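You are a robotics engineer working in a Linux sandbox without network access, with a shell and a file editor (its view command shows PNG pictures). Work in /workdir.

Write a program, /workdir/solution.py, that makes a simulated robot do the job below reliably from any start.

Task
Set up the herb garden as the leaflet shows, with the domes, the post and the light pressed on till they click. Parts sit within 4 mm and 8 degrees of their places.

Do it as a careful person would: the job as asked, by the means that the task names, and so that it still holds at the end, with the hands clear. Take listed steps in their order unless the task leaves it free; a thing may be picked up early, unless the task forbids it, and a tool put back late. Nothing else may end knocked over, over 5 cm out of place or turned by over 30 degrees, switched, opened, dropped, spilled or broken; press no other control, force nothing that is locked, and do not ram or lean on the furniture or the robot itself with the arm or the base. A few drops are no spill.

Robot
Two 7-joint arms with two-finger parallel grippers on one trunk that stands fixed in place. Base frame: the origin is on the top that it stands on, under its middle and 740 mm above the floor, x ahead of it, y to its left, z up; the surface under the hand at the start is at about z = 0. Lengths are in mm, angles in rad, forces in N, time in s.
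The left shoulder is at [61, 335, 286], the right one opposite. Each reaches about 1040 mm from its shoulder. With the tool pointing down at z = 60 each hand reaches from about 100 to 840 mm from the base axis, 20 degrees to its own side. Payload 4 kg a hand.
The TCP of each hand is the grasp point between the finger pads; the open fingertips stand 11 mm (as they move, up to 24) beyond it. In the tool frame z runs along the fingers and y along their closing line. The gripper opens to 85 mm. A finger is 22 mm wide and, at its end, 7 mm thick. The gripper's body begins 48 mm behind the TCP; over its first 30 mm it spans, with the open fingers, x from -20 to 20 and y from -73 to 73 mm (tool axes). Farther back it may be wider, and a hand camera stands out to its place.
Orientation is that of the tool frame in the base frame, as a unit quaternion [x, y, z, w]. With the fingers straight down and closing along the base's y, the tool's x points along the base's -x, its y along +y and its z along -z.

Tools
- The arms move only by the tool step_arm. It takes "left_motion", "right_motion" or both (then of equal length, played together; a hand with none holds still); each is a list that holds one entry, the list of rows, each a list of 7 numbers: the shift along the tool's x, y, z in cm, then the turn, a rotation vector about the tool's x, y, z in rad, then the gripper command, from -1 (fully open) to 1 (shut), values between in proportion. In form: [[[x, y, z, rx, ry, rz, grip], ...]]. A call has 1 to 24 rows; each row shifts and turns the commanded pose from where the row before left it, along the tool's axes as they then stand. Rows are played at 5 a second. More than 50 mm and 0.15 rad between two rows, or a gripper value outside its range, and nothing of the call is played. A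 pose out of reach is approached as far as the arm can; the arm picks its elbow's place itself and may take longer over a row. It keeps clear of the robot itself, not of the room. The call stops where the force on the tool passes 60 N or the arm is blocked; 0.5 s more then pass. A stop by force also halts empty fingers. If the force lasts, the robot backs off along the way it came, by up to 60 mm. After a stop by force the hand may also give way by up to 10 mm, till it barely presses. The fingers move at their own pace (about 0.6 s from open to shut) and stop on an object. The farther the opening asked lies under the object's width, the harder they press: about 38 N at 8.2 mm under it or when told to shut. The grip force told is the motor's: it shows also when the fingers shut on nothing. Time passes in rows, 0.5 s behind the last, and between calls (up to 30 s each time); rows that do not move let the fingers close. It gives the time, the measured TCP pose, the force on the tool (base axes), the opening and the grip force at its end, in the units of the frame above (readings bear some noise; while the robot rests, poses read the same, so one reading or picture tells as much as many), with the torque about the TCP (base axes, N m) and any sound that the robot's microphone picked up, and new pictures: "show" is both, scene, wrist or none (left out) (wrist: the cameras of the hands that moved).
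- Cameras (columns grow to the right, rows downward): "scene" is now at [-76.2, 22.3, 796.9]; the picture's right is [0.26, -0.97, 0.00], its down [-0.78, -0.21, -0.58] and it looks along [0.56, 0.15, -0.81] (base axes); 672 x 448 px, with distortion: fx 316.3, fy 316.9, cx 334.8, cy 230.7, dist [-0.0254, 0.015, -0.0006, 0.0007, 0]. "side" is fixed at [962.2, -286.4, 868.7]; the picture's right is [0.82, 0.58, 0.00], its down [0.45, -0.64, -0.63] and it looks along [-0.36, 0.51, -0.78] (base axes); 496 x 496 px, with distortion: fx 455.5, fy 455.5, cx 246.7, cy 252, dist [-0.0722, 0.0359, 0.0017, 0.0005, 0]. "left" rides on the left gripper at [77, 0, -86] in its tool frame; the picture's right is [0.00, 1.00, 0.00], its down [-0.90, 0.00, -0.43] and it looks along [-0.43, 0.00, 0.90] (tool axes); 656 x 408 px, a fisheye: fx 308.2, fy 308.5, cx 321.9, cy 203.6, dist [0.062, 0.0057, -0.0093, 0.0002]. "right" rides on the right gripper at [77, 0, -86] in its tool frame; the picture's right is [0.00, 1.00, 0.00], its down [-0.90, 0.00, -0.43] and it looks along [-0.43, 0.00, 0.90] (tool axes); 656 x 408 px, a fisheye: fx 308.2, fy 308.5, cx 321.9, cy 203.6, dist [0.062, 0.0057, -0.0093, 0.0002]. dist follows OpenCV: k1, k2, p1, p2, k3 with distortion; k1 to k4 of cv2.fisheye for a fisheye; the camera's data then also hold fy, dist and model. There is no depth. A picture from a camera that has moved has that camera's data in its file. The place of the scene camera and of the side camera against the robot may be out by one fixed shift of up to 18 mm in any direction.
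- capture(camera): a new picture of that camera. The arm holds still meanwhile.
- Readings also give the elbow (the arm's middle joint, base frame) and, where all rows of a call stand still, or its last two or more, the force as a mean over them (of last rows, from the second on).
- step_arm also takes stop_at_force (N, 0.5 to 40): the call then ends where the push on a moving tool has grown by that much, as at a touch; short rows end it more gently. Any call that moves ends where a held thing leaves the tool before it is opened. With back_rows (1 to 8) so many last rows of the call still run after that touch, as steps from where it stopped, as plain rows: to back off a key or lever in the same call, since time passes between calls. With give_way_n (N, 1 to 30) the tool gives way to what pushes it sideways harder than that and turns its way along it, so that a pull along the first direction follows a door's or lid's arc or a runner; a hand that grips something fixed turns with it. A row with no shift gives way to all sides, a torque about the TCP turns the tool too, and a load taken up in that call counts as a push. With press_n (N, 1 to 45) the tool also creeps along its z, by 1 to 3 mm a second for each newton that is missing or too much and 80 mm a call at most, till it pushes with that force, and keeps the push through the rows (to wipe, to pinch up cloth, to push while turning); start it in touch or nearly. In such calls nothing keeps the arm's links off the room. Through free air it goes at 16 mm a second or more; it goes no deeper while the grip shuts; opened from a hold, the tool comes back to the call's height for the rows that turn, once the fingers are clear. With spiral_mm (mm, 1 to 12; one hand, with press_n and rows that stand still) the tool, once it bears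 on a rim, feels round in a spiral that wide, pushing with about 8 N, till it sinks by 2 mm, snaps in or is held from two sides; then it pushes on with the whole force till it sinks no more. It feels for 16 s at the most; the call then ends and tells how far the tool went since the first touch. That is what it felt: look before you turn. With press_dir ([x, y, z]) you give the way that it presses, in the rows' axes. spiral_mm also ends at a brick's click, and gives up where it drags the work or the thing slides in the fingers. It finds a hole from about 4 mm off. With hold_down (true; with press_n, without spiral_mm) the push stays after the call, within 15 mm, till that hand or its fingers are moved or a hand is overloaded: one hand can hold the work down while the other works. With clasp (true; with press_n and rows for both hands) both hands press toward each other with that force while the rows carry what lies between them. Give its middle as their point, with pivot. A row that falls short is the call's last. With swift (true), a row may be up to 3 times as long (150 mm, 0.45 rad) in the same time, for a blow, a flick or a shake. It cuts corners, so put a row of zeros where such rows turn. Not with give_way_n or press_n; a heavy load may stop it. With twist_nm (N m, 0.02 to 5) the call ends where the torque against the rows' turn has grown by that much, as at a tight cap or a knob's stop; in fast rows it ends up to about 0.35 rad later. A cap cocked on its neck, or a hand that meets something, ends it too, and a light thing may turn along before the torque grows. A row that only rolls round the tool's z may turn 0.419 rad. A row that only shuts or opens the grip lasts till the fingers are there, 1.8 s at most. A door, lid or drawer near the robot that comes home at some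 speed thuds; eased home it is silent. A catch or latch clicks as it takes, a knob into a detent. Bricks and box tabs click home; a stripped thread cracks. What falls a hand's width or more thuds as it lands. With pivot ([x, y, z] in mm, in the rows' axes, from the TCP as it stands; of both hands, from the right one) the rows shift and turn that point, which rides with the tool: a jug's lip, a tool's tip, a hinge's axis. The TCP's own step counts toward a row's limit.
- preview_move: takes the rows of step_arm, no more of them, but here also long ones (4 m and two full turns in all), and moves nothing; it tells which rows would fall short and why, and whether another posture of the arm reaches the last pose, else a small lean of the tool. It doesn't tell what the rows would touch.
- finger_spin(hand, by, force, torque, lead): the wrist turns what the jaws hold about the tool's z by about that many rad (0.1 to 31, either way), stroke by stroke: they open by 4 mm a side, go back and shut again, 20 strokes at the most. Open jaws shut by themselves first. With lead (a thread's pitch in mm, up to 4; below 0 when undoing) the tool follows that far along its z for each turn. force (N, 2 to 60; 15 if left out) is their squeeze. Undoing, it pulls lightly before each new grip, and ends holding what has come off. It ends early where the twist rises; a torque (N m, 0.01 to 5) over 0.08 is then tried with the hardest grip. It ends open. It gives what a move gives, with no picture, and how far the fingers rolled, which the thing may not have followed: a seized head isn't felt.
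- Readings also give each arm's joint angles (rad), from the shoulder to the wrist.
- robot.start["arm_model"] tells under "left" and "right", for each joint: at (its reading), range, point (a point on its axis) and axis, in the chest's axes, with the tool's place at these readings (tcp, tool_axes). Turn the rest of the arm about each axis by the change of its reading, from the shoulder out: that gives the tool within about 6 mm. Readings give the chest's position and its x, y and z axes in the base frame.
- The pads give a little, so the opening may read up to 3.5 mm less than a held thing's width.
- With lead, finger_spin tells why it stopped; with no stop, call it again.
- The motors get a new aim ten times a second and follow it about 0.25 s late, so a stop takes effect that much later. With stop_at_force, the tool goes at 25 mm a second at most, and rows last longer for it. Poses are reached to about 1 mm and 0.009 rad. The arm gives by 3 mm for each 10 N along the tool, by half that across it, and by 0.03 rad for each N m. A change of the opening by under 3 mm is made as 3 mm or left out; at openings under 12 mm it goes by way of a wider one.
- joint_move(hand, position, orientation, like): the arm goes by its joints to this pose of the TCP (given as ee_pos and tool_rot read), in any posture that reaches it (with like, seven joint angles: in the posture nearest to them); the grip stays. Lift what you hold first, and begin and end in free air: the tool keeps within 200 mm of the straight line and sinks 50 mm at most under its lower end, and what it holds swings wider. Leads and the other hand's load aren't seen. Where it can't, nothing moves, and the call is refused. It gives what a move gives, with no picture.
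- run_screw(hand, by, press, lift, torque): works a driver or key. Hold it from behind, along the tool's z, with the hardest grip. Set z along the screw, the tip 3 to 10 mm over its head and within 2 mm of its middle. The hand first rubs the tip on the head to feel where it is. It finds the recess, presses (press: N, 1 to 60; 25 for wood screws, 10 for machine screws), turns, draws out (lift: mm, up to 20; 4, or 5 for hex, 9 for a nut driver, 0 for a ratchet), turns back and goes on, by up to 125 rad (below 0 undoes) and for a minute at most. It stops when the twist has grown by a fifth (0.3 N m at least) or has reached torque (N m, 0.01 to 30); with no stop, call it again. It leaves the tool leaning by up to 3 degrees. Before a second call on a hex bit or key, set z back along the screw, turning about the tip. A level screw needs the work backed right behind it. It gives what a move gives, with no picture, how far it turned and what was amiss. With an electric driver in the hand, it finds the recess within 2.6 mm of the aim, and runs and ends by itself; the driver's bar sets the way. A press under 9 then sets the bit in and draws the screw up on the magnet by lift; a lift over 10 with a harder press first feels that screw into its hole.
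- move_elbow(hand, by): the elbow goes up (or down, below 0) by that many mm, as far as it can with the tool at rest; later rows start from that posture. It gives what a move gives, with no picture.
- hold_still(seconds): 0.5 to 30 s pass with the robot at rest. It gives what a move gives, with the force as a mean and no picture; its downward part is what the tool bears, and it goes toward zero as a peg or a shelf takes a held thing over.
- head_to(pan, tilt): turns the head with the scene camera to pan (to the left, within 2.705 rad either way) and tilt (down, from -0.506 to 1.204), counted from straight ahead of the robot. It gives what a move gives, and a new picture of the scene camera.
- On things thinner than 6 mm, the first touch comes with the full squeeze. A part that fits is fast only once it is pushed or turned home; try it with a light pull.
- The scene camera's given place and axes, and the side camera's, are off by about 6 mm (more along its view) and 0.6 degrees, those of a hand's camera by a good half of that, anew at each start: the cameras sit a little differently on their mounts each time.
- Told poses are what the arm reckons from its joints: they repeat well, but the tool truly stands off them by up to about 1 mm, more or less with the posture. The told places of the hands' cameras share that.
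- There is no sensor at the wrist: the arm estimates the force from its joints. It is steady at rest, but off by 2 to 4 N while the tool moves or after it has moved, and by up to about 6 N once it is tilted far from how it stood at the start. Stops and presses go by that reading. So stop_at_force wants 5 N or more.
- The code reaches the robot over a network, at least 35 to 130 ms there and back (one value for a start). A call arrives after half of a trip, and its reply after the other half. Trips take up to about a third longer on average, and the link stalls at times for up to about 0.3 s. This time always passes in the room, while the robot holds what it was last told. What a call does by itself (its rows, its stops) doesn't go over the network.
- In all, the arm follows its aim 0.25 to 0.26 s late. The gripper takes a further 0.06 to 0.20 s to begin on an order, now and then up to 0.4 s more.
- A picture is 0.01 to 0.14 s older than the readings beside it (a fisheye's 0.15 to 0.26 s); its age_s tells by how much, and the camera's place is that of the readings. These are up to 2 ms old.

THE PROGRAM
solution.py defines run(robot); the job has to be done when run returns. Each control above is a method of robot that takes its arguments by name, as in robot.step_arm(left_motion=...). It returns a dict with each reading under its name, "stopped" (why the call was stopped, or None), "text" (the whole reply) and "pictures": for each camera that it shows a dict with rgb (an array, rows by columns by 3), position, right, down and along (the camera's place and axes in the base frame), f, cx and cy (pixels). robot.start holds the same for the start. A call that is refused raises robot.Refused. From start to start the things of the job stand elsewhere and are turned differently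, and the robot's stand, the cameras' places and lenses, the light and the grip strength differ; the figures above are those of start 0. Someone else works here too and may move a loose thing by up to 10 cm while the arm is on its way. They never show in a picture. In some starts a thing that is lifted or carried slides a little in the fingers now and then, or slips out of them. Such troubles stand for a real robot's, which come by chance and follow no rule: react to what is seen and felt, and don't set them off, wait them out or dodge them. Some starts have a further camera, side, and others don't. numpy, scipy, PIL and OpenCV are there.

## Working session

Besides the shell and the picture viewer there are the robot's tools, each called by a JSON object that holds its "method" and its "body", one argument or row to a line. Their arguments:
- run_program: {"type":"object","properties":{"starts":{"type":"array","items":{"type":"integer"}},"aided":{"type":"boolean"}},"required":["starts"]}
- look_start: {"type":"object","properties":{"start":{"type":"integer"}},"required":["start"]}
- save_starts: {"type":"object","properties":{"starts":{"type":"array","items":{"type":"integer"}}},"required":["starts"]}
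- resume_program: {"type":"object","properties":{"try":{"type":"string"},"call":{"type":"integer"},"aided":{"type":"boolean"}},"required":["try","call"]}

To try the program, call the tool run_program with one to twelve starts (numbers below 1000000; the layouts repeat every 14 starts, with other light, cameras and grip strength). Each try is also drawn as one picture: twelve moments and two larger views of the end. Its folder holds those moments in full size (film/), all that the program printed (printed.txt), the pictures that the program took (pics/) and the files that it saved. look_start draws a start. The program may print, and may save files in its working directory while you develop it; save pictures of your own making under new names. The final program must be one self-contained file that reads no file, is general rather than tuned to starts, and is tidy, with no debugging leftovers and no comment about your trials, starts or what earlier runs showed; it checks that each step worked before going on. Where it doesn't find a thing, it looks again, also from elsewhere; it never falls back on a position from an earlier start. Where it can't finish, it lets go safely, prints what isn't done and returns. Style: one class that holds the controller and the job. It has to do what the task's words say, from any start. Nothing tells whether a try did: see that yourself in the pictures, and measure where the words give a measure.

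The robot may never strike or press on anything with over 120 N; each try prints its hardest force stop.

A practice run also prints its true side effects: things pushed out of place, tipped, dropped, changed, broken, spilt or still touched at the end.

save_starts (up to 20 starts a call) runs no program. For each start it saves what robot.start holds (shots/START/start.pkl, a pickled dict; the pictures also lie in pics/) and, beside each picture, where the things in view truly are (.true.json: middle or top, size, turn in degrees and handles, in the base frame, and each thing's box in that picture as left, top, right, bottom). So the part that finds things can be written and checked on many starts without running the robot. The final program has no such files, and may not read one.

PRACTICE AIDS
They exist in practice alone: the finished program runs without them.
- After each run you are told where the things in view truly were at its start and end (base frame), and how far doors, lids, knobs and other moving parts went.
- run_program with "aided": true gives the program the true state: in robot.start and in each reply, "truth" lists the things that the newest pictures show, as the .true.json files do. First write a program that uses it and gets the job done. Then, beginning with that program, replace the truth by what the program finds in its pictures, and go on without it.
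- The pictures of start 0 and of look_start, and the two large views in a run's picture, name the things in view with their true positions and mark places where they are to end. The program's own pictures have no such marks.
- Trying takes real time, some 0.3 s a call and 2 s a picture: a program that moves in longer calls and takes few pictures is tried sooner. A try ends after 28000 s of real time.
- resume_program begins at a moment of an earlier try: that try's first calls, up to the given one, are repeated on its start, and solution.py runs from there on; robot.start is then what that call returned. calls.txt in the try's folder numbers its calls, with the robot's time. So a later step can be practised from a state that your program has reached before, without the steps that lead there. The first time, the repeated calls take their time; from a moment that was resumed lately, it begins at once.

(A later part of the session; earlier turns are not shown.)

```bash
cd /workdir; cat dev/src/a_head.py dev/src/e_plan.py
```

```text
"""Sets up the herb garden with the left arm and the camera on its hand.

Lengths are in mm and poses are 4 x 4 matrices in the base frame. Every thing has a model made of convex
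solids. The models are fitted to the pictures, before and after each grip, and the same solids keep the
hand clear of whatever it isn't meant to touch.
"""
import re
from functools import lru_cache
from itertools import product
from types import SimpleNamespace

import cv2
import numpy as np
from scipy.ndimage import gaussian_filter1d
from scipy.spatial import ConvexHull
from scipy.spatial.transform import Rotation


class Record(SimpleNamespace):
    """A bundle of named values that equals only itself."""
    __eq__, __ne__, __hash__ = object.__eq__, object.__ne__, object.__hash__


# ---------------------------------------------------------------- geometry

def unit(v):
    return v / np.maximum(np.linalg.norm(v, axis=-1, keepdims=True), 1e-9)


def shift(x=0.0, y=0.0, z=0.0):
    offset = np.stack(np.broadcast_arrays(x, y, z), -1)
    out = np.tile(np.eye(4), offset.shape[:-1] + (1, 1))
    out[..., :3, 3] = offset
    return out


def motion(offset, rotation):
    """Poses from offsets and rotation vectors."""
    rotation = np.asarray(rotation, float)
    out = np.tile(np.eye(4), rotation.shape[:-1] + (1, 1))
    out[..., :3, :3] = Rotation.from_rotvec(rotation.reshape(-1, 3)).as_matrix().reshape(rotation.shape + (3,))
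    out[..., :3, 3] = offset
    return out


def turn(axis, degrees):
    return motion(0.0, np.radians(degrees)[..., None] * np.eye(3)["xyz".index(axis)])


def rotvec(pose):
    return Rotation.from_matrix(pose[..., :3, :3].reshape(-1, 3, 3)).as_rotvec().reshape(pose.shape[:-2] + (3,))


def inverse(pose):
    return np.linalg.inv(pose)


def apply(pose, points):
    return np.asarray(points, float) @ np.swapaxes(pose[..., :3, :3], -1, -2) + pose[..., None, :3, 3]


def apart(a, b):
    """The distance in mm and the angle in degrees between poses."""
    step = inverse(a) @ b
    return np.linalg.norm(step[..., :3, 3], axis=-1), np.degrees(np.linalg.norm(rotvec(step), axis=-1))


def between(a, b, shares):
    """Poses on the straight way from a to b."""
    shares = np.asarray(shares, float)[:, None]
    step = inverse(a) @ b
    return a @ motion(shares * step[:3, 3], shares * rotvec(step))


def lean(pose):
    """The angle of a pose's z axis from the vertical, in degrees."""
    return np.degrees(np.arccos(np.clip(pose[..., 2, 2], -1, 1)))


def heading_of(pose):
    return np.degrees(np.arctan2(pose[..., 1, 0], pose[..., 0, 0]))


def pointing(x, y, z, heading, tilt=0.0):
    """A tool pose: fingers down, camera toward the heading, then tilted that way."""
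    return shift(x, y, z) @ turn("z", heading) @ turn("y", -np.asarray(tilt)) @ turn("x", 180)


# ---------------------------------------------------------------- solids

def outline(half_x, half_y, radius, z, x=0.0, y=0.0):
    """A level rectangle with rounded corners, anticlockwise."""
    steps = 8 if radius else 1
    angle = (np.arange(4 * steps) + 0.5) * np.pi / 2 / steps
    way = np.c_[np.cos(angle), np.sin(angle)]
    points = np.sign(way) * [half_x - radius, half_y - radius] + way * radius / np.cos(angle[0]) + [x, y]
    return np.c_[points, np.full(len(points), float(z))]


def circle(radius, z, x=0.0):
    return outline(radius, radius, radius, z, x)


def trapezium(near_half, far_half, half_y, z, y=0.0):
    return np.array([[far_half, y + half_y, z], [-far_half, y + half_y, z],
                     [-near_half, y - half_y, z], [near_half, y - half_y, z]], float)


def edge_points(starts, ends, first, second, spacing):
    """Points along edges, each with its edge's direction, its share of the length and both faces' normals."""
    length = np.linalg.norm(ends - starts, axis=1)
    pieces = np.ceil(length / spacing).astype(int)
    edge = np.repeat(np.arange(len(starts)), pieces)
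    share = (np.arange(len(edge)) - np.repeat(np.cumsum(pieces) - pieces, pieces) + 0.5) / pieces[edge]
    along = (ends - starts)[edge]
    return Record(points=starts[edge] + share[:, None] * along, along=along / pieces[edge, None],
                  first=first[edge], second=second[edge])


def solid(*rings, colour=None, spacing=6.0):
    """The convex body through level outlines with equally many corners, given from the bottom up."""
    corner = np.array(rings)
    after = np.roll(corner, -1, 1)
    side = unit(np.cross(after[:-1] - corner[:-1] + after[1:] - corner[1:], corner[1:] - corner[:-1]))
    up = np.tile([0.0, 0.0, 1.0], (1, corner.shape[1], 1))
    faces = np.concatenate([-up, side, up])
    level = corner, after, faces[:-1], faces[1:]
    rising = corner[:-1], corner[1:], np.roll(side, 1, 1), side
    edges = edge_points(*(np.vstack([a.reshape(-1, 3), b.reshape(-1, 3)]) for a, b in zip(level, rising)), spacing)
    normals = np.vstack([-up[0, 0], side.reshape(-1, 3), up[0, 0]])
    corners = corner.reshape(-1, 3)
    return Record(corners=corners, normals=normals, offsets=(corners @ normals.T).max(0), edges=edges, colour=colour,
                  low=corners.min(0), high=corners.max(0))


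def box(half_x, half_y, z0, z1, radius=0.0, x=0.0, y=0.0, **options):
    return solid(outline(half_x, half_y, radius, z0, x, y), outline(half_x, half_y, radius, z1, x, y), **options)


def lathe(*profile, **options):
    return solid(*(circle(radius, z) for radius, z in profile), **options)


def opening_rim(ring):
    """The edge of an opening in a top face."""
    up = np.tile([0.0, 0.0, 1.0], (len(ring), 1))
    return edge_points(ring, np.roll(ring, -1, 0), up, up, 5.0)


def distance(body, points, limit):
    """A lower bound of the points' distances from a solid, up to the limit."""
    if points.size > 60000 and len(points) > 1:
        return np.concatenate([distance(body, half, limit) for half in np.array_split(points, 2)])
    out = np.full(points.shape[:-1], float(limit))
    near = np.all((points > body.low - limit) & (points < body.high + limit), -1)
    if near.any():
        inner = points[near]
        planes = (inner @ body.normals.T - body.offsets).max(1)
        beyond = np.linalg.norm(np.maximum(np.maximum(body.low - inner, inner - body.high), 0), axis=1)
        out[near] = np.minimum(np.where(planes > 0, np.maximum(planes, beyond), planes), limit)
    return out


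def thinned(points, spacing):
    return points[np.unique(np.round(points / spacing), axis=0, return_index=True)[1]]


def skin(solids, spacing):
    """Points that cover the corners and edges of solids."""
    return thinned(np.vstack([body.corners for body in solids] + [body.edges.points for body in solids]), spacing)


# ---------------------------------------------------------------- the hand

def fingertip(opening):
    """How far the fingertips stand beyond the TCP."""
    return np.sqrt(57.15 ** 2 - (opening / 2 - 4.93) ** 2) - 32.05


def finger_solids(opening):
    """The tip, the knuckle and the link of each finger."""
    inner, tip = opening / 2, fingertip(opening)
    pieces = ((5.0, [(11, inner, inner + 12, tip - 37), (11, inner, inner + 7.5, tip)]),
              (9.0, [(20, inner - 3, inner + 32, tip - 58), (20, inner - 3, inner + 32, tip - 45),
                     (14, inner, inner + 20, tip - 35)]),
              (12.0, [(20, 5, 69, -92), (20, inner - 3, inner + 32, tip - 58)]))
    return [solid(*(outline(half_x, (y1 - y0) / 2, 0, z, y=side * (y0 + y1) / 2) for half_x, y0, y1, z in rings),
                  spacing=spacing) for side in (1, -1) for spacing, rings in pieces]


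CAMERA = (76.8, 0.0, -86.1)
PALM = [box(20, 30, -78, -50, spacing=8.0), box(36, 43, -100, -78, spacing=14.0),
        box(22, 22, -119, -75, x=83, spacing=11.0), box(14, 22, -130, -88, x=-51, spacing=11.0),
        box(45, 45, -175, -140, x=40, spacing=15.0), box(25, 16, -140, -105, x=60, spacing=15.0),
        lathe(*((46, z) for z in (-175, -150, -125, -100)))]
PALM_POINTS = np.vstack([skin(PALM[:-1], 5.0), PALM[-1].corners[::2]])


@lru_cache
def hand_points(opening):
    return np.vstack([skin(finger_solids(opening), 3.0), PALM_POINTS])

    # ------------------------------------------------------------ choosing grips

    def usable_grips(self, part):
        """The grips of a kind of part whose open fingers come in without touching the part itself."""
        if part.name not in self.grip_lists:
            itself = [Record(kind=part, pose=np.eye(4))]
            wide = np.array([grip.wide for grip in part.grips])
            tools = np.array([grip.tool for grip in part.grips])
            gap = np.zeros(len(tools))
            for opening in np.unique(wide):
                chosen, points = wide == opening, hand_points(opening)
                gap[chosen] = np.min([self.gaps(tools[chosen] @ shift(z=-back), points, itself, 3.0)
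                                      for back in (0, 15, 35)], 0)
            self.grip_lists[part.name] = [grip for grip, room in zip(part.grips, gap) if room > 1.0]
        return self.grip_lists[part.name]

    def reach_cost(self, tools, lift, things):
        """What it costs the arm to come to the tool poses along the fingers and from above."""
        joints, miss = self.solve(tools)
        cost = self.strain(joints, miss) + self.distrust(tools)
        for other in (tools, tools @ shift(z=-APPROACH), shift(z=lift) @ tools):
            alive = np.isfinite(cost)
            if alive.any():
                reached, miss = self.solve(other[alive], joints[alive])
                cost[alive] = np.maximum(cost[alive], self.strain(reached, miss))
                cost[alive] += np.where(self.arm_room(reached, things) < 10, np.inf, 0)
        return cost

    def rate(self, thing, tools, grips, lift, releasing=False):
        """What it costs to have the hand on the thing at the tool poses; infinite where it can't be."""
        openings = np.array([min(grip.width + 12, grip.wide) if releasing else grip.wide for grip in grips])
        sizes = np.c_[openings, [grip.width for grip in grips]]
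        _, first, same = np.unique(np.c_[np.round(tools[:, :3].reshape(-1, 12), 2) + 0.0, sizes], axis=0,
                                   return_index=True, return_inverse=True)
        tools, sizes = tools[first], sizes[first]
        things = self.obstacles(thing)
        cost = self.reach_cost(tools, lift, things)
        for opening, width in np.unique(sizes, axis=0):
            alive = np.flatnonzero(np.isfinite(cost) & (sizes == [opening, width]).all(1))
            wide, shut = hand_points(opening), hand_points(width)
            for points, way, least in ((wide, lambda at: at, 0.7), (shut, lambda at: at, 0.7),
                                       (wide, lambda at: shift(z=8) @ at, 2.0),
                                       (wide, lambda at: at @ shift(z=-25), 2.0),
                                       (wide, lambda at: at @ shift(z=-APPROACH), 4.0),
                                       (shut, lambda at: shift(z=lift / 2) @ at, 2.0),
                                       (shut, lambda at: shift(z=lift) @ at, 4.0)):
                if len(alive):
                    room = self.room(way(tools[alive]), points, things)
                    cost[alive] += np.where(room < least, np.inf, (least > 1) * 0.7 * np.maximum(9 - room, 0))
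                    alive = alive[room >= least]
        return cost[same.ravel()]

    def release_height(self, grip, pose, floor):
        """How far above the pose a thing must be let go for the fingers to stay over the floor."""
        lowest = apply(pose @ grip.hold, skin(finger_solids(grip.width)[::3], 3.0))[..., 2].min(-1)
        return np.maximum(floor + 2 - lowest, 0)

    def fitting_costs(self, thing, grips, seats):
        """For each grip, the cost of fitting the thing with it and the best of the seat's equal poses."""
        floor = seats[0][2, 3] + thing.kind.ledge
        tools = np.concatenate([shift(z=self.release_height(grip, seats[0], floor)) @ seats @ grip.hold
                                for grip in grips])
        cost = self.rate(thing, tools, [grip for grip in grips for _ in seats], thing.kind.lead, True)
        cost = cost.reshape(len(grips), -1) + 0.5 * np.abs(self.elbow_up(tools)[:, 6]).reshape(len(grips), -1)
        return cost.min(1), cost.argmin(1)

    def picking_costs(self, thing, pose, grips):
        tools = pose @ np.array([grip.tool for grip in grips])
        return (self.rate(thing, tools, grips, LIFT) + [grip.cost for grip in grips]
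                + 0.5 * np.abs(self.elbow_up(tools)[:, 6]) + lean(tools @ turn("x", 180)) / 25)

    def plan(self, thing):
        """A grip that leads to a free seat, or else one that leads to a spot where the thing can be gripped anew."""
        seats = self.free_poses(thing.kind)
        grips = self.usable_grips(thing.kind)
        costs = self.picking_costs(thing, thing.pose, grips)
        takes = [(cost, grip) for cost, grip in zip(costs, grips) if np.isfinite(cost)]
        if not takes:
            raise Setback("no grip reaches the " + thing.kind.name)
        direct = [(cost, grip) for cost, grip in takes if grip.fits]
        if direct:
            fitting, which = self.fitting_costs(thing, [grip for _, grip in direct], seats)
            total = fitting + [cost for cost, _ in direct]
            best = total.argmin()
            if np.isfinite(total[best]):
                return Record(grip=direct[best][1], seat=which[best], spot=None, cost=total[best])
        return self.plan_spot(thing, seats, takes)

    def plan_or_none(self, thing):
        try:
            return self.plan(thing)
        except Setback:
            return None

    def plan_clearing(self, thing):
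        """A loose neighbour that keeps the hand from a thing, and a grip to take that one away with."""
        others = self.placed(thing, *self.garden(), *self.of_kind(*SCENERY))
        gaps = [self.gaps(thing.pose[None], thing.kind.skin, [other], 80.0)[0] for other in others]
        near = [(others[i], others[i].pose) for i in np.argsort(gaps) if gaps[i] < 80]
        needed = []
        for count, (other, _) in enumerate(near):
            other.pose = None
            if self.plan_or_none(thing):
                needed = near[count::-1]
                break
        for other, pose in near:
            other.pose = pose
        for other, _ in needed:
            plan = self.plan_or_none(other)
            if plan:
                return other, plan.grip
        return None

    def plan_nudge(self, thing):
        """Where the shut fingers start and end a stroke that leaves a thing in the open, or else nearer to it.

        They push a round thing from behind, and draw a flat one along by its top.
        """
        part, others = thing.kind, self.obstacles(thing)
        body, middle = apply(thing.pose, part.skin), apply(thing.pose, [part.middle])[0]
        least = np.clip(self.gaps(shift(z=3) @ thing.pose[None], part.skin, others)[0] - 1, -2.5, 0)
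        heading, tilt = (grid.ravel() for grid in np.meshgrid(AROUND, [0, 15, 30, 45]))
        fingers, options, strokes = [Record(width=0.0, wide=0.0)] * len(tilt), [], []
        for way, length in product(turn("z", AROUND)[:, :3, 0], (25, 50, 90, 140)):
            track = shift(*np.outer(way, np.linspace(10, length, 8)) + [[0], [0], [3]]) @ thing.pose
            room = self.gaps(track, part.skin, others, 60.0)
            if room.min() > least and self.inland(middle + length * way) > min(self.inland(middle), 50):
                options.append((length / 8 - room[-1] + 10 * self.chance.random(), way, length))
        for _, way, length in sorted(options, key=lambda option: option[0]):
            if part.round:
                spot = middle + way * (((body - middle) @ way).min() - 19)
                floors = np.nan_to_num(self.bare_height(spot + circle(14, 0)))
                height, length = max(body[:, 2].min(), floors.max()) + 4, length + 10
            else:
                spot = apply(thing.pose, [part.middle * [1, 0.3, 1]])[0]
                height = body[np.linalg.norm((body - spot)[:, :2], axis=1) < 40, 2].max() + 3
            starts = pointing(*spot[:2], height + tilt / 6, heading, tilt) @ shift(z=-fingertip(0.0))
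            ends = shift(*length * way) @ starts
            cost = self.rate(None, starts, fingers, LIFT) + self.rate(thing, ends, fingers, LIFT) + tilt / 5
            if np.isfinite(cost).any():
                strokes.append((starts[cost.argmin()], ends[cost.argmin()]))
                after = shift(*length * way) @ thing.pose
                if np.isfinite(self.picking_costs(thing, after, self.usable_grips(part))).any():
                    return strokes[-1]
        if not strokes:
            raise Setback("no grip reaches the " + part.name)
        return strokes[0]

    def rough_costs(self, spots, floors, grips, slack=0.0):
        """For each spot and grip, a quick estimate of the cost that leaves out what stands around."""
        if len(grips) > 1 and len(spots) * len(grips) > 20000:
            return np.hstack([self.rough_costs(spots, floors, half, slack)
                              for half in (grips[:len(grips) // 2], grips[len(grips) // 2:])])
        tools = spots[:, None] @ np.array([grip.hold for grip in grips])
        lowest = np.transpose([(column[:, 2, :3] @ hand_points(grip.width).T).min(1) + column[:, 2, 3]
                               for column, grip in zip(tools.swapaxes(0, 1), grips)])
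        clear = lowest > floors[:, None] + 0.5 - slack
        cost = np.full(clear.shape, np.inf)
        if clear.any():
            joints = self.elbow_up(tools[clear])
            miss = np.linalg.norm((self.forward(joints)[0] - tools[clear])[:, :3, 3], axis=1)
            cost[clear] = (self.strain(joints, miss / 5) + self.crossing(joints) + np.abs(joints[:, 6])
                           + lean(tools[clear] @ turn("x", 180)) / 25)
        return cost

    def plan_spot(self, thing, seats, takes):
        """The best spot to set the thing down on with one of the grips, on the way to a grip that can fit it."""
        grips = self.usable_grips(thing.kind)
        spots, floors, spot_costs = self.free_spots(thing, 200000 // len(grips))
        fits = np.array([grip.fits for grip in grips])
        to_go = np.full(len(grips), np.inf)
        to_go[fits] = self.fitting_costs(thing, [grip for grip in grips if grip.fits], seats)[0]
        if not (np.isfinite(to_go).any() and len(spots)):
            raise Setback("no way to bring the " + thing.kind.name + " to its seat")
        table = self.rough_costs(spots, floors, grips) + [grip.cost for grip in grips]
        for _ in range(3):
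            by_spot = (table + (spot_costs + (table + to_go).min(1))[:, None]).min(0)
            to_go = np.minimum(to_go, REGRIP_COST + by_spot)
        if len(takes) > 12:
            takes = sorted(takes, key=lambda take: take[0] + by_spot[grips.index(take[1])])[:12]
        spins = turn("z", AROUND if thing.kind.round else [0])
        poses = (spots[:, None] @ spins).reshape(-1, 4, 4)
        spot_of = np.arange(len(poses)) // len(spins)
        so_far = spot_costs[spot_of, None] + [cost for cost, _ in takes]
        rough = (so_far + self.rough_costs(poses, floors[spot_of], [grip for _, grip in takes], 4.0)
                 + (table + to_go).min(1)[spot_of, None])
        order, plans, onward = np.argsort(rough, None)[:min(np.isfinite(rough).sum(), 1200)], [], {}
        for first in range(0, len(order), 60):
            pose, take = np.unravel_index(order[first:first + 60], rough.shape)
            used = [takes[i][1] for i in take]
            drops = [self.release_height(grip, poses[i], floors[spot_of[i]] - 1) for i, grip in zip(pose, used)]
            tools = shift(z=drops) @ poses[pose] @ np.array([grip.hold for grip in used])
            cost = so_far[pose, take] + self.rate(thing, tools, used, LIFT, True)
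            for i in np.flatnonzero(np.isfinite(cost))[:10]:
                spot = spot_of[pose[i]]
                if spot not in onward:
                    best = np.argsort(table[spot] + to_go)[:8]
                    picking = self.picking_costs(thing, spots[spot], [grips[j] for j in best])
                    onward[spot] = (picking + to_go[best]).min()
                plans.append(Record(grip=used[i], seat=None, spot=poses[pose[i]], cost=cost[i] + onward[spot]))
            if plans and min(plan.cost for plan in plans) < rough[pose[-1], take[-1]] + 10:
                break
        if not any(np.isfinite(plan.cost) for plan in plans):
            raise Setback("no spot to set the " + thing.kind.name + " down")
        return min(plans, key=lambda plan: plan.cost)

    def free_spots(self, thing, most):
        """Resting poses on bare table or board with room around them, with the height of each floor and a cost."""
        found, others = [], self.obstacles(thing)
        if self.crowded not in (None, thing) and not self.crowded.seated and self.crowded.pose is not None:
            others.append(Record(kind=ELBOW_ROOM, pose=shift(*self.crowded.pose[:2, 3])))
        for (number, stand), _ in product(enumerate(thing.kind.stands), range(5)):
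            x, y, heading = self.chance.uniform([200, -120, 0], [960, 360, 360], (4000, 3)).T
            places, body = shift(x, y, 0) @ turn("z", heading), apply(stand, thing.kind.skin)
            foot = body[body[:, 2] < 3]
            foot = thinned(foot, 1 + len(foot) / 8)
            rim = np.vstack([foot + (30 if thing.kind is POST or number else 10) * unit(foot * [1, 1, 0]), foot])
            height = self.bare_height(apply(places, rim))
            level = height[:, np.abs(rim[:, 0]) < 50].min(1) >= height.max(1)
            floors = height[level].max(1)
            places = shift(z=floors) @ places[level]
            room = np.minimum(self.gaps(shift(z=40) @ places, thinned(body, 15.0), others, 40.0),
                              4 * self.gaps(shift(z=9) @ places, rim, others, 10.0))
            way = sum(np.linalg.norm(places[:, :2, 3] - other.pose[:2, 3], axis=1) for other in (thing, self.tank))
            cost = way / 100 + (40 - room) / 4 + 10 * number + np.maximum(130 - self.inland(places[:, :3, 3]), 0) / 10
            kept = np.flatnonzero(room > 20)[:most // len(thing.kind.stands) // 5]
            found.append((places[kept] @ stand, floors[kept], cost[kept]))
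        return map(np.concatenate, zip(*found))
```

```bash
cd /workdir; cat dev/src/f_job.py
```

```text
    # ------------------------------------------------------------ handling

    def rise(self):
        """Lifts the hand clear of the table, after backing it out along its fingers as far as that takes."""
        start, points, ways = self.tool(), self.moving_points(), []
        for back in (30, 70, 120) if self.held is None and start[2, 3] < 150 else (0, 30, 70, 120):
            out = start @ shift(z=-back)
            top = shift(z=max(145 - apply(out, points)[:, 2].min(), 30)) @ out
            room = self.gaps(between(out, top, [0.35, 0.7, 1]), points, self.obstacles(), 4.0).min()
            ways.append((room - back / 30, out, top))
        _, out, top = max(ways, key=lambda way: way[0])
        self.line(out, 10.0)
        self.line(top, 15.0)

    def holding(self):
        return self.width() > max(self.grip.shut + 0.8, 2.0) and abs(self.width() - self.grip.width) < 9

    def expect_holding(self):
        if not self.holding():
            raise Setback("the " + self.held.kind.name + " slipped out")

    def sight(self, thing):
        """Looks at a thing that the hand is about to take."""
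        view, before = self.look(), thing.pose
        self.check(view, thing)
        spin = 0.01 if thing.kind.round and lean(before) < 5 else 4
        if self.follow([thing], [view], (4, 4, 0.3, 0.3, 0.3, spin)) is False:
            self.lose(thing)
            raise Setback("moved: " + thing.kind.name)
        if np.linalg.norm(apply(thing.pose - before, [thing.kind.middle])) > 5:
            raise Setback("the " + thing.kind.name + " has shifted")
        if thing.kind is POST:
            self.check_key(thing, view)

    def check_key(self, post, view):
        """Makes sure how the post is turned about its length, which shows only from near."""
        pose, options = post.pose, []
        for twin in self.twins(POST, pose):
            post.pose = pose @ twin
            self.fit([post], [view], [FLAT if lean(pose) < 5 else (2, 2, 1.5, 1, 1, 1)], (5, 3, 2, 2))
            options.append((self.agreement([post], [view])[0], post.pose))
        agreement, best = max(options, key=lambda option: option[0])
        post.pose = pose
        if agreement > options[0][0] + self.key_margin and apart(pose, best)[1] > 12:
            post.pose = best
            self.key_margin *= 1.6
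            raise Setback("the post is turned otherwise")

    def fetch(self, thing, grip):
        """Picks a thing up, looking at it twice on the way in."""
        self.grip = grip
        self.travel(thing.pose @ grip.tool @ shift(z=-APPROACH), grip.wide)
        self.sight(thing)
        self.settle(thing.pose @ grip.tool @ shift(z=-22), tolerance=2.0)
        self.sight(thing)
        goal = thing.pose @ grip.tool
        try:
            self.settle(goal)
            self.set_jaws(grip.shut)
            if not self.holding():
                raise Setback("the fingers missed the " + thing.kind.name)
        except Setback:
            self.set_jaws(grip.wide)
            self.lose(thing, fell=True)
            raise
        self.held, self.taken_at, self.misses, self.tries_left = thing, goal, 0, 5
        holds = between(grip.hold, grip.tool, [0, 0.5, 1] if apart(grip.hold, grip.tool)[1] > 1 else [0])
        self.as_gripped = shift(*(inverse(self.tool()) @ goal)[:3, 3] * [1, 0, 1]) @ inverse(holds)
        thing.in_hand = self.as_gripped[0]
        self.expect_free(self.line(shift(z=LIFT) @ goal, 12.0))
        self.inspect()

    def inspect(self, least=0.35):
        """Looks at the held thing and past it; returns the garden's offset in that view."""
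        view = self.look()
        self.expect_holding()
        if self.fit_in_hand(view) < 0.33:
            self.tries_left = 0
            raise Setback("the " + self.held.kind.name + " isn't held as it should be")
        return self.check(view, least=least)

    def let_go(self):
        thing, grip = self.held, self.grip
        thing.pose = self.tool() @ thing.in_hand
        self.set_jaws(min(grip.width + 12, grip.wide))
        self.held = None
        self.line(self.tool() @ shift(z=-APPROACH), 12.0)

    def lower(self):
        """Lowers what the hand holds, if anything, till it rests on something, and lets go."""
        thing = self.held
        if thing:
            self.line(shift(z=-self.tool()[2, 3]) @ self.tool(), 5.0, stop_at_force=5)
            self.let_go()
            self.lose(thing, fell=True)

    def put_back(self):
        """Returns what the hand holds, if anything, to where it was taken."""
        if self.held:
            self.travel(shift(z=LIFT) @ self.taken_at)
            self.lower()

    def set_down(self, spot):
        """Stands the held thing on a spot."""
        thing = self.held
        self.travel(shift(z=LIFT) @ spot @ inverse(thing.in_hand))
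        self.inspect()
        self.settle(shift(z=8) @ spot @ inverse(thing.in_hand), tolerance=2.0)
        if thing.kind is POST:
            self.inspect()
            self.settle(shift(z=8) @ spot @ inverse(thing.in_hand), tolerance=2.0)
        self.line(shift(z=-11) @ self.tool(), 3.0, stop_at_force=5)
        self.line(shift(z=0.4) @ self.tool())
        self.let_go()
        thing.pose = shift(*(thing.pose - spot)[:2, 3]) @ spot
        if lean(spot) > 10:
            self.lose(thing)
        elif not self.follow([thing], [self.look()], (3, 3, 0.3, 0.3, 0.3, 3)):
            self.lose(thing, fell=True)
            raise Setback("the " + thing.kind.name + " didn't stay")

    def nudge(self, thing):
        """Slides a thing that can't be taken where it lies into the open."""
        start, end = self.plan_nudge(thing)
        self.travel(start @ shift(z=-APPROACH), 0.0)
        self.sight(thing)
        try:
            self.settle(start, tolerance=2.0)
            if thing.kind.round:
                self.line(end, 5.0, stop_at_force=6)
                self.line(between(self.tool(), start, [0.15])[0])
            else:
                self.line(shift(z=-10) @ start, 3.0, stop_at_force=5)
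                self.line(shift(*(end - start)[:3, 3]) @ self.tool(), 7.0, **self.pressing(7))
            self.rise()
        finally:
            self.lose(thing, fell=True)

    def make_room(self, thing):
        """Gets a thing within the hand's reach: takes a neighbour away, or else pushes the thing."""
        self.crowded = thing
        clearing = self.plan_clearing(thing)
        if clearing:
            return self.fetch(*clearing)
        try:
            self.nudge(thing)
        except Setback:
            self.lose(thing, fell=True)
            raise

    def pressing(self, force):
        return {"press_n": force, "press_dir": (-self.tool()[2, :3]).tolist()}

    def press(self, force, rows, **options):
        """Pushes straight down."""
        self.play([self.tool()] * rows, **self.pressing(force), **options)

    def push_home(self, thing, height, entered):
        """Presses the held thing down, feeling for the way in till its height is under `entered`."""
        part = thing.kind
        if height() > 3 and not thing.clicked:
            self.press(10, 8)
        if entered < height() < (part.entry - 3 if part is POST else np.inf) and not thing.clicked:
            self.press(12, 2, spiral_mm=4)
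        for force in (part.push, min(part.push + 10, 45)):
            if part.button and height() < entered and not thing.clicked:
                self.press(force, 6)
        self.press(3, 4)

    def insert(self, seat, index):
        """Puts the held thing into its seat, presses it home and lets go."""
        thing, part = self.held, self.held.kind
        pose = self.seat_poses(seat)[index]
        self.travel(shift(z=part.lead) @ pose @ inverse(thing.in_hand))
        offset = self.inspect(0.55)
        goal = offset @ pose @ inverse(thing.in_hand)
        thing.clicked = False
        tip = apply(thing.in_hand, [part.foot])[0]
        drop = float(self.release_height(Record(hold=inverse(thing.in_hand), width=self.grip.width), pose,
                                         pose[2, 3] + part.ledge))
        entered = drop + part.inside

        def height():
            return (apply(self.tool(), [tip]) - apply(goal, [tip]))[0, 2]

        # The post's foot is too far from the hand to slide on the rim, so it is set down anew a little aside.
        for aside in (0, 2, -2, 4, -4) if part is POST else (0,):
            self.settle(shift(*aside * pose[:2, 0], part.entry + 6) @ goal, tip)
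            self.line(shift(z=(drop or -3) - height()) @ self.tool(), 4.0, stop_at_force=7)
            if part.push:
                self.push_home(thing, height, entered)
            if thing.clicked or not self.holding():
                break
        if not thing.clicked:
            self.expect_holding()
            if height() > entered:
                self.line(shift(z=part.lead) @ goal, 10.0)
                self.misses += 1
                self.garden_measured = False
                raise Setback("the " + part.name + " doesn't go in")
            self.check(self.look(), least=0.55)
        self.let_go()
        thing.pose = pose
        self.confirm(thing)

    def confirm(self, thing):
        """Makes sure that a part that has just been let go is in its seat."""
        view = self.look()
        offset = self.check(view, thing)
        thing.pose = offset @ thing.pose
        there = self.follow([thing], [view], IN_SEAT, 0.45 if thing.clicked else 0.6)
        thing.pose = inverse(offset) @ thing.pose
        if not (there and self.take_seat(thing)):
            self.lose(thing, fell=True)

    def press_from_above(self, thing):
        """Presses a part that is in its seat with the shut fingers till it clicks."""
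        top = apply(thing.pose, [thing.kind.button])[0]
        heading, tilt = (grid.ravel() for grid in np.meshgrid(np.arange(0, 360, 15), [0, 10, 20]))
        tools = pointing(*top, heading, tilt) @ shift(z=-fingertip(0.0) - 1)
        cost = self.rate(thing, tools, [Record(width=0.0, wide=0.0)] * len(tools), LIFT) + tilt
        if not np.isfinite(cost).any():
            raise Setback("the " + thing.kind.name + " can't be pressed")
        self.travel(shift(z=LIFT) @ tools[cost.argmin()], 0.0)
        tool = self.check(self.look()) @ tools[cost.argmin()]
        self.settle(shift(z=thing.kind.entry) @ tool)
        self.line(shift(z=-4) @ tool, 3.0, stop_at_force=6)
        self.press(10, 6)
        if self.tool()[2, 3] < tool[2, 3] + thing.kind.inside and not thing.clicked:
            self.press(min(thing.kind.push + 10, 45), 8)
        silent = not thing.clicked
        self.press(3, 4)
        if silent and self.tool()[2, 3] < tool[2, 3] - 0.3:  # it was home already
            thing.clicked = True
        self.line(shift(z=LIFT) @ self.tool(), 12.0)
        if not thing.clicked:
            self.unseat(thing)
            raise Setback("the " + thing.kind.name + " doesn't click")

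    # ------------------------------------------------------------ the job

    def list_seats(self):
        """The places of the parts in the leaflet's order, each given on the part that carries it."""
        def seat(part, carrier, *offset):
            return Record(kind=part, carrier=carrier, offset=shift(*offset), thing=None)

        tank = Record(thing=self.tank)
        deck, post = seat(DECK, tank, 0, 0, 72), seat(POST, tank, 0, SOCKET_Y, 50)
        baskets = [seat(BASKET, deck, x, 0, -29) for x in HOLES]
        return ([deck] + baskets + [seat(PLUG, basket, 0, 0, 3) for basket in baskets]
                + [seat(DOME, basket, 0, 0, 43) for basket in baskets] + [post, seat(LIGHT, post, 0, -SOCKET_Y, 182)])

    def seat_poses(self, seat):
        """All the poses that a part may have in a seat."""
        carrier = seat.carrier.thing.pose if seat.carrier.thing else self.seat_poses(seat.carrier)[0]
        turns = AROUND if seat.kind.round else (0, 180) if seat.kind is DECK else (0,)
        return carrier @ seat.offset @ turn("z", np.array(turns))

    def free_seats(self, part):
        return [seat for seat in self.seats if seat.kind is part and seat.thing is None]

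    def free_poses(self, part):
        return np.concatenate([self.seat_poses(seat) for seat in self.free_seats(part)])

    def due(self):
        """The kind of part that comes next in the leaflet."""
        return next((seat.kind for seat in self.seats if seat.thing is None), None)

    def take_seat(self, thing):
        """Counts a thing as fitted if it is in a free seat; one that has yet to click may stand a little high."""
        for seat in self.seats:
            if seat.kind is thing.kind and seat.thing is None and seat.carrier.thing:
                poses = self.seat_poses(seat)
                pose = poses[apart(poses, thing.pose)[1].argmin()]
                error = inverse(pose) @ thing.pose
                foot = apply(error, [thing.kind.foot])[0] - thing.kind.foot
                high = thing.kind.entry if thing.kind.button else 3.5
                if np.linalg.norm(foot[:2]) < 3.5 and -3.5 < foot[2] < high and lean(error) < 7 and (
                        thing.kind.round or abs(heading_of(error)) < 6):
                    seat.thing, thing.seated, thing.pose = thing, True, pose
                    self.garden_measured &= thing.kind is not DECK
                    return True
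        return False

    def unseat(self, thing):
        """Takes a thing off the list of those fitted, so that it is looked for again."""
        next(seat for seat in self.seats if seat.thing is thing).thing = None
        thing.seated = False
        self.lose(thing, fell=True)

    def choose(self, part):
        """The loose thing of a kind to take next, with its plan if there is any; the awkward ones go first."""
        loose, plans = [thing for thing in self.of_kind(part) if not thing.seated], []
        for thing in sorted(loose, key=lambda thing: -lean(thing.pose)):
            plan = self.plan_or_none(thing)
            if plan and plan.spot is None:
                return thing, plan
            if plan:
                plans.append((thing, plan))
        return plans[0] if plans else (loose[self.chance.integers(len(loose))], None)

    def take_next(self):
        """Picks up the next part. The light is moved into reach early, while the arm can still pass low."""
        early = self.due() is BASKET and not self.light_in_reach
        thing, plan = self.choose(LIGHT if early else self.due())
        if early and (plan is None or plan.spot is None):
            self.light_in_reach = True
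        elif plan is None:
            self.make_room(thing)
        else:
            if thing.kind is LIGHT and plan.spot is None:
                self.measure_post()
            self.fetch(thing, plan.grip)

    def deliver(self):
        """Takes the held thing to a free seat, or else to a spot where it can be gripped anew."""
        self.tries_left -= 1
        if self.tries_left < 0:
            return self.put_back() if self.tries_left > -4 else self.lower()
        thing = self.held
        measured = Record(**{**vars(self.grip), "hold": inverse(thing.in_hand)})
        free, poses = self.free_seats(thing.kind), self.free_poses(thing.kind)
        if self.grip.fits and thing.kind is self.due() and self.misses < 2:
            as_planned = max(apart(measured.hold, self.grip.hold)) < 3.5
            for grip in [measured, self.grip] if as_planned else [measured]:
                cost, which = self.fitting_costs(thing, [grip], poses)
                if np.isfinite(cost[0]):
                    number, index = divmod(which[0], len(poses) // len(free))
                    return self.insert(free[number], index)
        try:
            spot = self.plan_spot(thing, poses, [(0.0, measured)]).spot
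        except Setback:
            self.tries_left = 0
            raise
        self.set_down(spot)

    def advance(self):
        """Does the next piece of the job; returns False once there is none."""
        if self.table is None:
            self.park_right_hand()
            self.survey()
        if self.missing():
            self.search()
        if not self.garden_measured:
            views = self.measure_garden()
            if len(self.garden()) == 2:
                self.fit(self.garden(), views, [FLAT, FLAT], (2.5, 2))
            self.garden_measured = True
        for thing in self.things:
            if not thing.seated and thing is not self.held:
                self.take_seat(thing)
        unpressed = [thing for thing in self.garden()[1:] if thing.kind.button and not thing.clicked]
        if self.held:
            self.deliver()
        elif unpressed:
            self.press_from_above(unpressed[0])
        elif self.due():
            self.take_next()
        else:
            return not self.review()
        return True

    def review(self):
        """Looks the garden over; returns whether every part that shows is still in its seat."""
        views, amiss = self.measure_garden(), []
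        for seat in self.seats:
            agreement, shown = self.agreement([seat.thing], views)
            if shown > 30 and agreement < 0.35:
                amiss.append(seat.thing)
        for thing in amiss:
            self.unseat(thing)
        return not amiss

    def measure_post(self):
        """Finds where the top of the fitted post is, which the light will hide."""
        post = self.of_kind(POST)[0]
        views = self.look_from(self.vantages(apply(post.pose, [POST.button])[0] - [0, 0, 25], 3, 110.0))
        if not self.follow([thing for thing in self.garden() if thing is not post], views, STEADY):
            self.lose(self.tank)
            raise Setback("the tank has been moved")
        post.pose = self.seat_poses(self.seats[-2])[0]
        self.fit([post], views, [(0.5, 0.5, 0.5, 0.7, 0.7, 1.5)], (4, 2.5, 1.5, 1.5), [post.pose @ shift(z=15)])

    def recover(self):
        """Gets the hand clear after a setback, and gives up for lost what is no longer in it."""
        if self.aim is not None:
            self.failed_aims.append(self.aim)
        self.wait(1.0)
        if self.held and not self.holding():
            self.held.pose = self.tool() @ self.held.in_hand
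            self.lose(self.held, fell=True)
            self.held = None
            self.set_jaws(self.grip.wide)
        self.rise()

    def attempt(self, step):
        """Runs a step and returns what it returns; after a setback, gets clear and returns True."""
        try:
            return step()
        except Stuck as stuck:
            print("Stopping:", stuck)
            return False
        except (Setback, self.robot.Refused, ValueError) as setback:
            print("Setback:", setback)
            return step == self.recover or self.attempt(self.recover) is not False

    def run(self):
        best = tries = 0
        while tries < 25 and self.attempt(self.advance):
            tries = 0 if len(self.garden()) > best else tries + 1
            best = max(best, len(self.garden()))
        for step in (self.put_back, self.put_back, self.lower, lambda: self.travel(PARKED)):
            self.attempt(step)
        undone = [seat.kind.name for seat in self.seats
                  if seat.thing is None or seat.kind.button and not seat.thing.clicked]
        print("Not done: " + ", ".join(undone) if undone else "The herb garden is set up.")


def run(robot):
    HerbGarden(robot).run()
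```

```bash
cd /workdir; cat dev/src/c_arm.py
```

```text
class Setback(Exception):
    """A step didn't go as planned; the job looks again and goes on from what it finds."""


class Stuck(Exception):
    """The job can't go on."""


class HerbGarden:
    """The arm's controller, what the hand camera tells about the table, and the job."""

    def __init__(self, robot):
        self.robot = robot
        self.reply = robot.start
        self.opening = 85.0
        parts = [TANK, PARTS_BOARD, FAR_BOARD, DECK, POST, LIGHT, *3 * [BASKET, PLUG, DOME], LEAFLET]
        self.things = [Record(kind=part, pose=None, last=None, in_hand=None, seated=part is TANK, clicked=False,
                              fell=False) for part in parts]
        self.tank = self.things[0]
        self.seats = self.list_seats()
        self.grip = None
        self.aim = None
        self.failed_aims = []
        self.table = None
        self.light_in_reach = False
        self.garden_measured = True
        self.crowded = None
        self.held = None
        self.as_gripped = None
        self.taken_at = None
        self.misses = 0
        self.tries_left = 0
        self.key_margin = 0.03
        self.grip_lists = {}
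        self.chance = np.random.default_rng(0)
        self.biases = []
        self.mount = np.eye(4)
        self.gain = np.ones(3)
        self.calibrated = False
        self.read_arm_model(robot.start)
        self.note_bias(robot.start["pictures"]["left"])

    # ------------------------------------------------------------ kinematics

    def read_arm_model(self, start):
        model = start["arm_model"]["left"]
        chest = np.eye(4)
        chest[:3] = np.c_[np.transpose(start["chest axes"]), start["chest position"]]
        self.limits = np.array(model["range"], float).T
        self.joint_points = apply(chest, model["point"])
        self.joint_axes = unit(np.array(model["axis"]) @ chest[:3, :3].T)
        self.joint_readings = np.array(model["at"], float)
        self.model_tool = chest @ motion(model["tcp"], rotvec(np.transpose(model["tool_axes"])))
        tool, points, axes = self.forward(np.zeros((1, 7)))
        self.shoulder, self.straight_tool = points[0, 1], tool[0, :3, :3]
        self.links = np.diff([points[0, 1, 2], points[0, 3, 2], points[0, 5, 2], tool[0, 2, 3]])
        self.senses = np.sign(axes[0, :, 1] + axes[0, :, 2])

    def forward(self, joints):
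        """The tool's poses, and a point on each joint's axis with that axis, for rows of joint angles."""
        steps = motion(0.0, (joints - self.joint_readings)[..., None] * self.joint_axes)
        steps[..., :3, 3] = self.joint_points - np.einsum("njab,jb->nja", steps[..., :3, :3], self.joint_points)
        for joint in range(1, 7):
            steps[:, joint] = steps[:, joint - 1] @ steps[:, joint]
        points = np.einsum("njab,jb->nja", steps[..., :3, :3], self.joint_points) + steps[..., :3, 3]
        return steps[:, 6] @ self.model_tool, points, np.einsum("njab,jb->nja", steps[..., :3, :3], self.joint_axes)

    def elbow_up(self, tools):
        """Rough joint angles for tool poses, with the elbow straight above the line to the wrist."""
        upper, fore, hand = self.links
        way = tools[:, :3, 3] - hand * tools[:, :3, 2] - self.shoulder
        span = np.clip(np.linalg.norm(way, axis=1), 1.01 * abs(upper - fore), upper + fore - 1)
        heading = np.arctan2(way[:, 1], way[:, 0])
        pitch = (np.arctan2(np.hypot(way[:, 0], way[:, 1]), way[:, 2])
                 - np.arccos((upper ** 2 + span ** 2 - fore ** 2) / (2 * upper * span)))
        bend = np.arccos((span ** 2 - upper ** 2 - fore ** 2) / (2 * upper * fore))
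        forearm = (turn("z", np.degrees(heading)) @ turn("y", np.degrees(pitch + bend)))[:, :3, :3]
        wrist = np.swapaxes(forearm, 1, 2) @ tools[:, :3, :3] @ self.straight_tool.T
        sense = np.where(wrist[:, 0, 2] < -0.5 * np.abs(wrist[:, 1, 2]), -1.0, 1.0)
        return self.senses * np.c_[heading, pitch, 0 * pitch, bend,
                                   np.arctan2(sense * wrist[:, 1, 2], sense * wrist[:, 0, 2]),
                                   sense * np.arccos(np.clip(wrist[:, 2, 2], -1, 1)),
                                   np.arctan2(sense * wrist[:, 2, 1], -sense * wrist[:, 2, 0])]

    def solve(self, tools, joints=None, rounds=6, aiming=1.0):
        """Joint angles as near to the tool poses as the arm gets, and how far off they leave it.

        `aiming` tells how much the tool's orientation counts beside its place.
        """
        joints = self.elbow_up(tools) if joints is None else np.broadcast_to(joints, (len(tools), 7))
        for attempt in range(rounds + 1):
            joints = np.clip(joints, self.limits[0] + 0.03, self.limits[1] - 0.03)
            reached, points, axes = self.forward(joints)
            error = np.c_[(tools - reached)[:, :3, 3] / 300, aiming * rotvec(tools @ inverse(reached))]
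            if attempt == rounds:
                return joints, 300 * np.linalg.norm(error, axis=1)
            jacobian = np.concatenate([np.cross(axes, reached[:, None, :3, 3] - points) / 300, aiming * axes], 2)
            normal = np.swapaxes(jacobian, 1, 2) @ jacobian + 3e-3 * np.eye(6)
            step = (jacobian @ np.linalg.solve(normal, error[..., None]))[..., 0]
            joints = joints + step / np.maximum(1, np.abs(step).max(1, keepdims=True) / 0.3)

    def strain(self, joints, miss):
        """A cost for postures near a limit, a stretched arm or a straight wrist; infinite out of reach."""
        room = np.minimum(joints - self.limits[0], self.limits[1] - joints) - [0, 0, 0, 0, 0, 0, 0.15]
        cost = 40 * np.maximum(0.35 - room, 0).sum(1) + 20 * np.maximum(0.3 - np.abs(joints[:, 5]), 0)
        cost += 3 * np.maximum(np.abs(joints[:, 4]) - 1.2, 0)
        return np.where((miss < 1.5) & (room.min(1) > 0.06), cost, np.inf)

    @staticmethod
    def crossing(joints):
        """A cost for postures in which the upper arm crosses in front of the trunk."""
        return 8 * np.maximum(joints[:, 0] - 0.9, 0)

    def distrust(self, tools):
        """A cost for tool poses like those at which something has gone wrong."""
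        cost = np.zeros(len(tools))
        for aim in self.failed_aims:
            length, angle = apart(aim, tools)
            cost += 8 * (length < 80) * np.maximum(1 - angle / 40, 0)
        return cost

    # ------------------------------------------------------------ keeping clear

    def gaps(self, tools, points, things, limit=30.0):
        """For each tool pose, the least distance from points that ride on the tool to the things."""
        least = np.full(len(tools), limit)
        for thing in things:
            local = inverse(thing.pose) @ tools
            middle = apply(inverse(local), [thing.kind.middle])[:, 0]
            outside = np.maximum(np.maximum(points.min(0) - middle, middle - points.max(0)), 0)
            near = np.linalg.norm(outside, axis=1) < thing.kind.radius + limit
            if near.any():
                placed = apply(local[near], points).astype(np.float32)
                for body in thing.kind.solids:
                    least[near] = np.minimum(least[near], distance(body, placed, limit).min(1))
        return least

    def placed(self, *but):
        """The things whose places are known and that aren't in the hand."""
        return [thing for thing in self.things if thing.pose is not None and thing not in (self.held, *but)]

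    def obstacles(self, *but):
        return self.placed(*but) + [Record(kind=TRUNK, pose=np.eye(4))]

    def missing(self):
        return [thing for thing in self.things if thing.pose is None]

    def skyline(self):
        """By how much the things stand, or last stood, higher than loose parts do."""
        known = [(thing.last if thing.pose is None else thing.pose, thing.kind) for thing in self.things
                 if thing is not self.held and thing.kind not in SCENERY and (thing.pose is not None or not thing.fell)]
        return max([0] + [apply(pose, part.corners)[:, 2].max() - 120 for pose, part in known if pose is not None])

    def hazards(self):
        """What the arm stays away from; while a thing is lost, that is all the room where it could be."""
        unknown = [Record(kind=UNKNOWN, pose=shift(z=self.skyline()))] if self.missing() else []
        return self.obstacles() + unknown

    def moving_points(self, *openings):
        """Points that cover the hand, as it is and at the openings, and what it holds."""
        load = [apply(self.held.in_hand, self.held.kind.skin)] if self.held else []
        return np.vstack([hand_points(opening) for opening in {round(self.width()), *openings}] + load)

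    def room(self, tools, points, things):
        """The least distance from points that ride on the tool to the things and the table."""
        height = (tools[:, 2, :3] @ points.T).min(1) + tools[:, 2, 3]
        return np.minimum(height, self.gaps(tools, points, things))

    def arm_room(self, joints, things):
        """The least distance from the forearm and wrist to the things and the table; they avoid the trunk unasked."""
        tools, points, _ = self.forward(joints)
        flange = apply(tools, [[0, 0, -190]])[:, 0]
        shares = np.linspace(0, 1, 6)[:, None, None]
        spine = np.concatenate([points[:, 3] + shares * (points[:, 5] - points[:, 3]),
                                points[:, 5] + shares[1::2] * (flange - points[:, 5])])
        least = np.minimum(spine[..., 2], 80.0)
        for thing in (thing for thing in things if thing.kind is not TRUNK):
            local = apply(inverse(thing.pose), spine.reshape(-1, 3)).reshape(spine.shape)
            for body in thing.kind.solids:
                least = np.minimum(least, distance(body, local, 80.0))
        return least.min(0) - 50

    # ------------------------------------------------------------ moving

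    def reading(self, hand):
        return motion(self.reply[hand + "_ee_pos"], Rotation.from_quat(self.reply[hand + "_tool_rot"]).as_rotvec())

    def note_bias(self, picture):
        """The tool's readings stand off the camera's told places by a steady shift; each picture measures it."""
        self.biases.append(picture["position"] - apply(self.reading("left"), [CAMERA])[0])

    def tool(self, hand="left"):
        return shift(*np.mean(self.biases, 0)) @ self.reading(hand)

    def joints(self):
        return np.array(self.reply["left_joint angles"], float)

    def width(self):
        return self.reply["left_gripper_width"]

    def force(self):
        return np.array(self.reply["left_contact_force"], float)

    def listen(self, reply):
        """Notes from a reply's sounds that the part at the hand has clicked, or has popped loose again."""
        for sound in re.findall("snap|click|pop", "".join(re.findall("(?m)^heard.*", reply["text"]))):
            parts = [thing for thing in self.things
                     if thing.kind.button and thing.pose is not None and thing.clicked == (sound == "pop")]
            ways = [0 if thing is self.held else apart(thing.pose @ shift(*thing.kind.button), self.tool())[0]
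                    for thing in parts]
            if parts:
                parts[np.argmin(ways)].clicked = sound != "pop"
        return reply

    def wait(self, seconds):
        self.reply = self.listen(self.robot.hold_still(seconds=seconds))

    def play(self, poses, hand="left", **options):
        """Plays one row to each pose in turn; returns why the arm stopped short, or None."""
        grip = float(np.clip(1 - 2 * self.opening / 85, -1, 1)) if hand == "left" else -1.0
        for first in range(0, len(poses), 22):
            chain = self.densified(np.concatenate([[self.tool(hand)], poses[first:first + 22]]))
            steps = inverse(chain[:-1]) @ chain[1:]
            rows = np.c_[steps[:, :3, 3] / 10, rotvec(steps), np.full(len(steps), grip)].tolist()
            for row in range(0, len(rows), 24):
                self.reply = self.listen(self.robot.step_arm(**{hand + "_motion": [rows[row:row + 24]]}, **options))
                if self.reply["stopped"]:
                    return self.reply["stopped"]
        return None

    @staticmethod
    def densified(chain):
        """The chain of poses with every step short enough for a row."""
        length, angle = apart(chain[:-1], chain[1:])
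        pieces = np.ceil(np.maximum(np.maximum(length / 49, angle / 8.4), 1e-6)).astype(int)
        return np.concatenate([chain[:1]] + [between(a, b, np.arange(1, n + 1) / n)
                                             for a, b, n in zip(chain[:-1], chain[1:], pieces)])

    def line(self, goal, step=25.0, hand="left", **options):
        start = self.tool(hand)
        length, angle = apart(start, goal)
        count = max(1, int(np.ceil(max(length / step, angle / 5))))
        return self.play(between(start, goal, np.arange(1, count + 1) / count), hand, **options)

    def settle(self, goal, point=(0.0, 0.0, 0.0), tolerance=0.6):
        """Goes the last little way to a pose, then makes up for what a point on the tool falls short by."""
        self.expect_free(self.line(goal, 12.0, **({"stop_at_force": 10} if self.held is None else {})))
        for _ in range(3):
            miss = (apply(goal, [point]) - apply(self.tool(), [point]))[0]
            if np.linalg.norm(miss) < tolerance:
                return
            self.expect_free(self.line(shift(*miss) @ self.tool()))
        if np.linalg.norm(miss) > 3:
            raise Setback("the arm doesn't get to its pose")

    def set_jaws(self, opening):
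        self.opening = opening
        self.play([self.tool()] * 2)

    @staticmethod
    def expect_free(stopped):
        if stopped:
            raise Setback(stopped)

    def heights(self, first, last, share):
        """Heights along a way, from the lowest choice to the highest; a load stays low for as long as it can."""
        def ramp(along):
            return np.sin(np.pi / 2 * np.clip(4 * along, 0, 1))

        choices = [first + (top - first) * ramp(share - delay) - (top - last) * (1 - ramp(1 - share))
                   for top in max(first, last) + np.array([0, 20, 45, 80, 130, 200, 280])
                   for delay in ((0.0, 0.2, 0.4) if self.held and top > first else (0.0,))]
        return sorted(choices + [np.interp(share, [0.1, 0.9], [first, last])], key=np.mean)

    def route(self, goal, goal_joints):
        """Tool poses that lead to the goal over everything on the table, as low as leaves good room."""
        start, start_joints = self.tool(), self.joints()
        points, things = self.moving_points(max(self.opening, round(self.width()))), self.hazards()
        share = np.linspace(0, 1, 41)[:, None]
        progress = np.clip((share - 0.1) / 0.8, 0, 1)
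        seeds = start_joints + progress * (goal_joints - start_joints)
        swung = self.forward(seeds)[0]
        level = swung.copy()
        level[:, :3, 3] = start[:3, 3] + progress * (goal - start)[:3, 3]
        at_ends = np.minimum(self.room(np.array([start, goal]), points, things),
                             self.arm_room(np.array([start_joints, goal_joints]), things)) - 0.5
        from_ends = np.minimum(share, 1 - share)[:, 0]
        wanted = np.minimum(np.where(share[:, 0] < 0.5, *at_ends) + 80 * from_ends, 22)
        best = Record(cost=np.inf)
        for height in self.heights(start[2, 3], goal[2, 3], share[:, 0]):
            if best.cost < height.mean() / 5 + 1:
                break
            for base, aiming in ((level, 1.0), (swung, 1.0), (level, 0.0), (swung, 0.0)):
                joints, _ = self.solve(shift(z=height - base[:, 2, 3]) @ base, seeds, 8, aiming)
                tools = self.forward(joints)[0]
                lack = np.maximum(wanted - np.minimum(self.room(tools, points, things),
                                                      self.arm_room(joints, things)), 0).max()
                cost = lack ** 2 + height.mean() / 5
                if np.abs(np.diff(joints, axis=0)).max() < 0.45 and lack < 12 and cost < best.cost - 2:
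                    best = Record(cost=cost, joints=joints, tools=tools)
        if best.cost == np.inf:
            raise Setback("no clear way for the arm")
        joints, tools = best.joints, best.tools
        tools[0], tools[-1] = start, goal
        length, angle = apart(tools[:-1], tools[1:])
        pace = np.max([length / 40, angle / 7, np.abs(np.diff(joints, axis=0)).max(1) / 0.11], 0) + 1e-6
        clock = np.r_[0, np.cumsum(pace * np.interp(from_ends[1:], [0, 0.12], [2.0, 1.0]))]
        count = int(np.ceil(clock[-1]))
        index = np.minimum(np.interp(np.arange(1, count + 1) / count * clock[-1], clock, np.arange(41)), 40 - 1e-9)
        return np.array([between(tools[int(i)], tools[int(i) + 1], [i % 1])[0] for i in index])

    def travel(self, goal, opening=None):
        """Goes to a pose; with an opening, the empty fingers take that on the way."""
        self.aim = goal
        if opening is not None:
            if self.gaps(self.tool()[None], self.moving_points(0.0, 40.0, opening), self.obstacles())[0] < 3:
                self.rise()
            self.opening = opening
        joints, miss = self.solve(goal[None])
        if miss[0] > 3:
            raise Setback("a pose is out of reach")
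        self.expect_free(self.play(self.route(goal, joints[0])))
        length, angle = apart(self.tool(), goal)
        if length > 15 or angle > 4:
            raise Setback("the arm fell short of its pose")

    def park_right_hand(self):
        start = self.tool("right")
        self.line(shift(z=430 - start[2, 3]) @ start, 40.0, "right")
        self.line(shift(*(np.array([450, -260, 430]) - start[:3, 3])) @ start, 45.0, "right")
```

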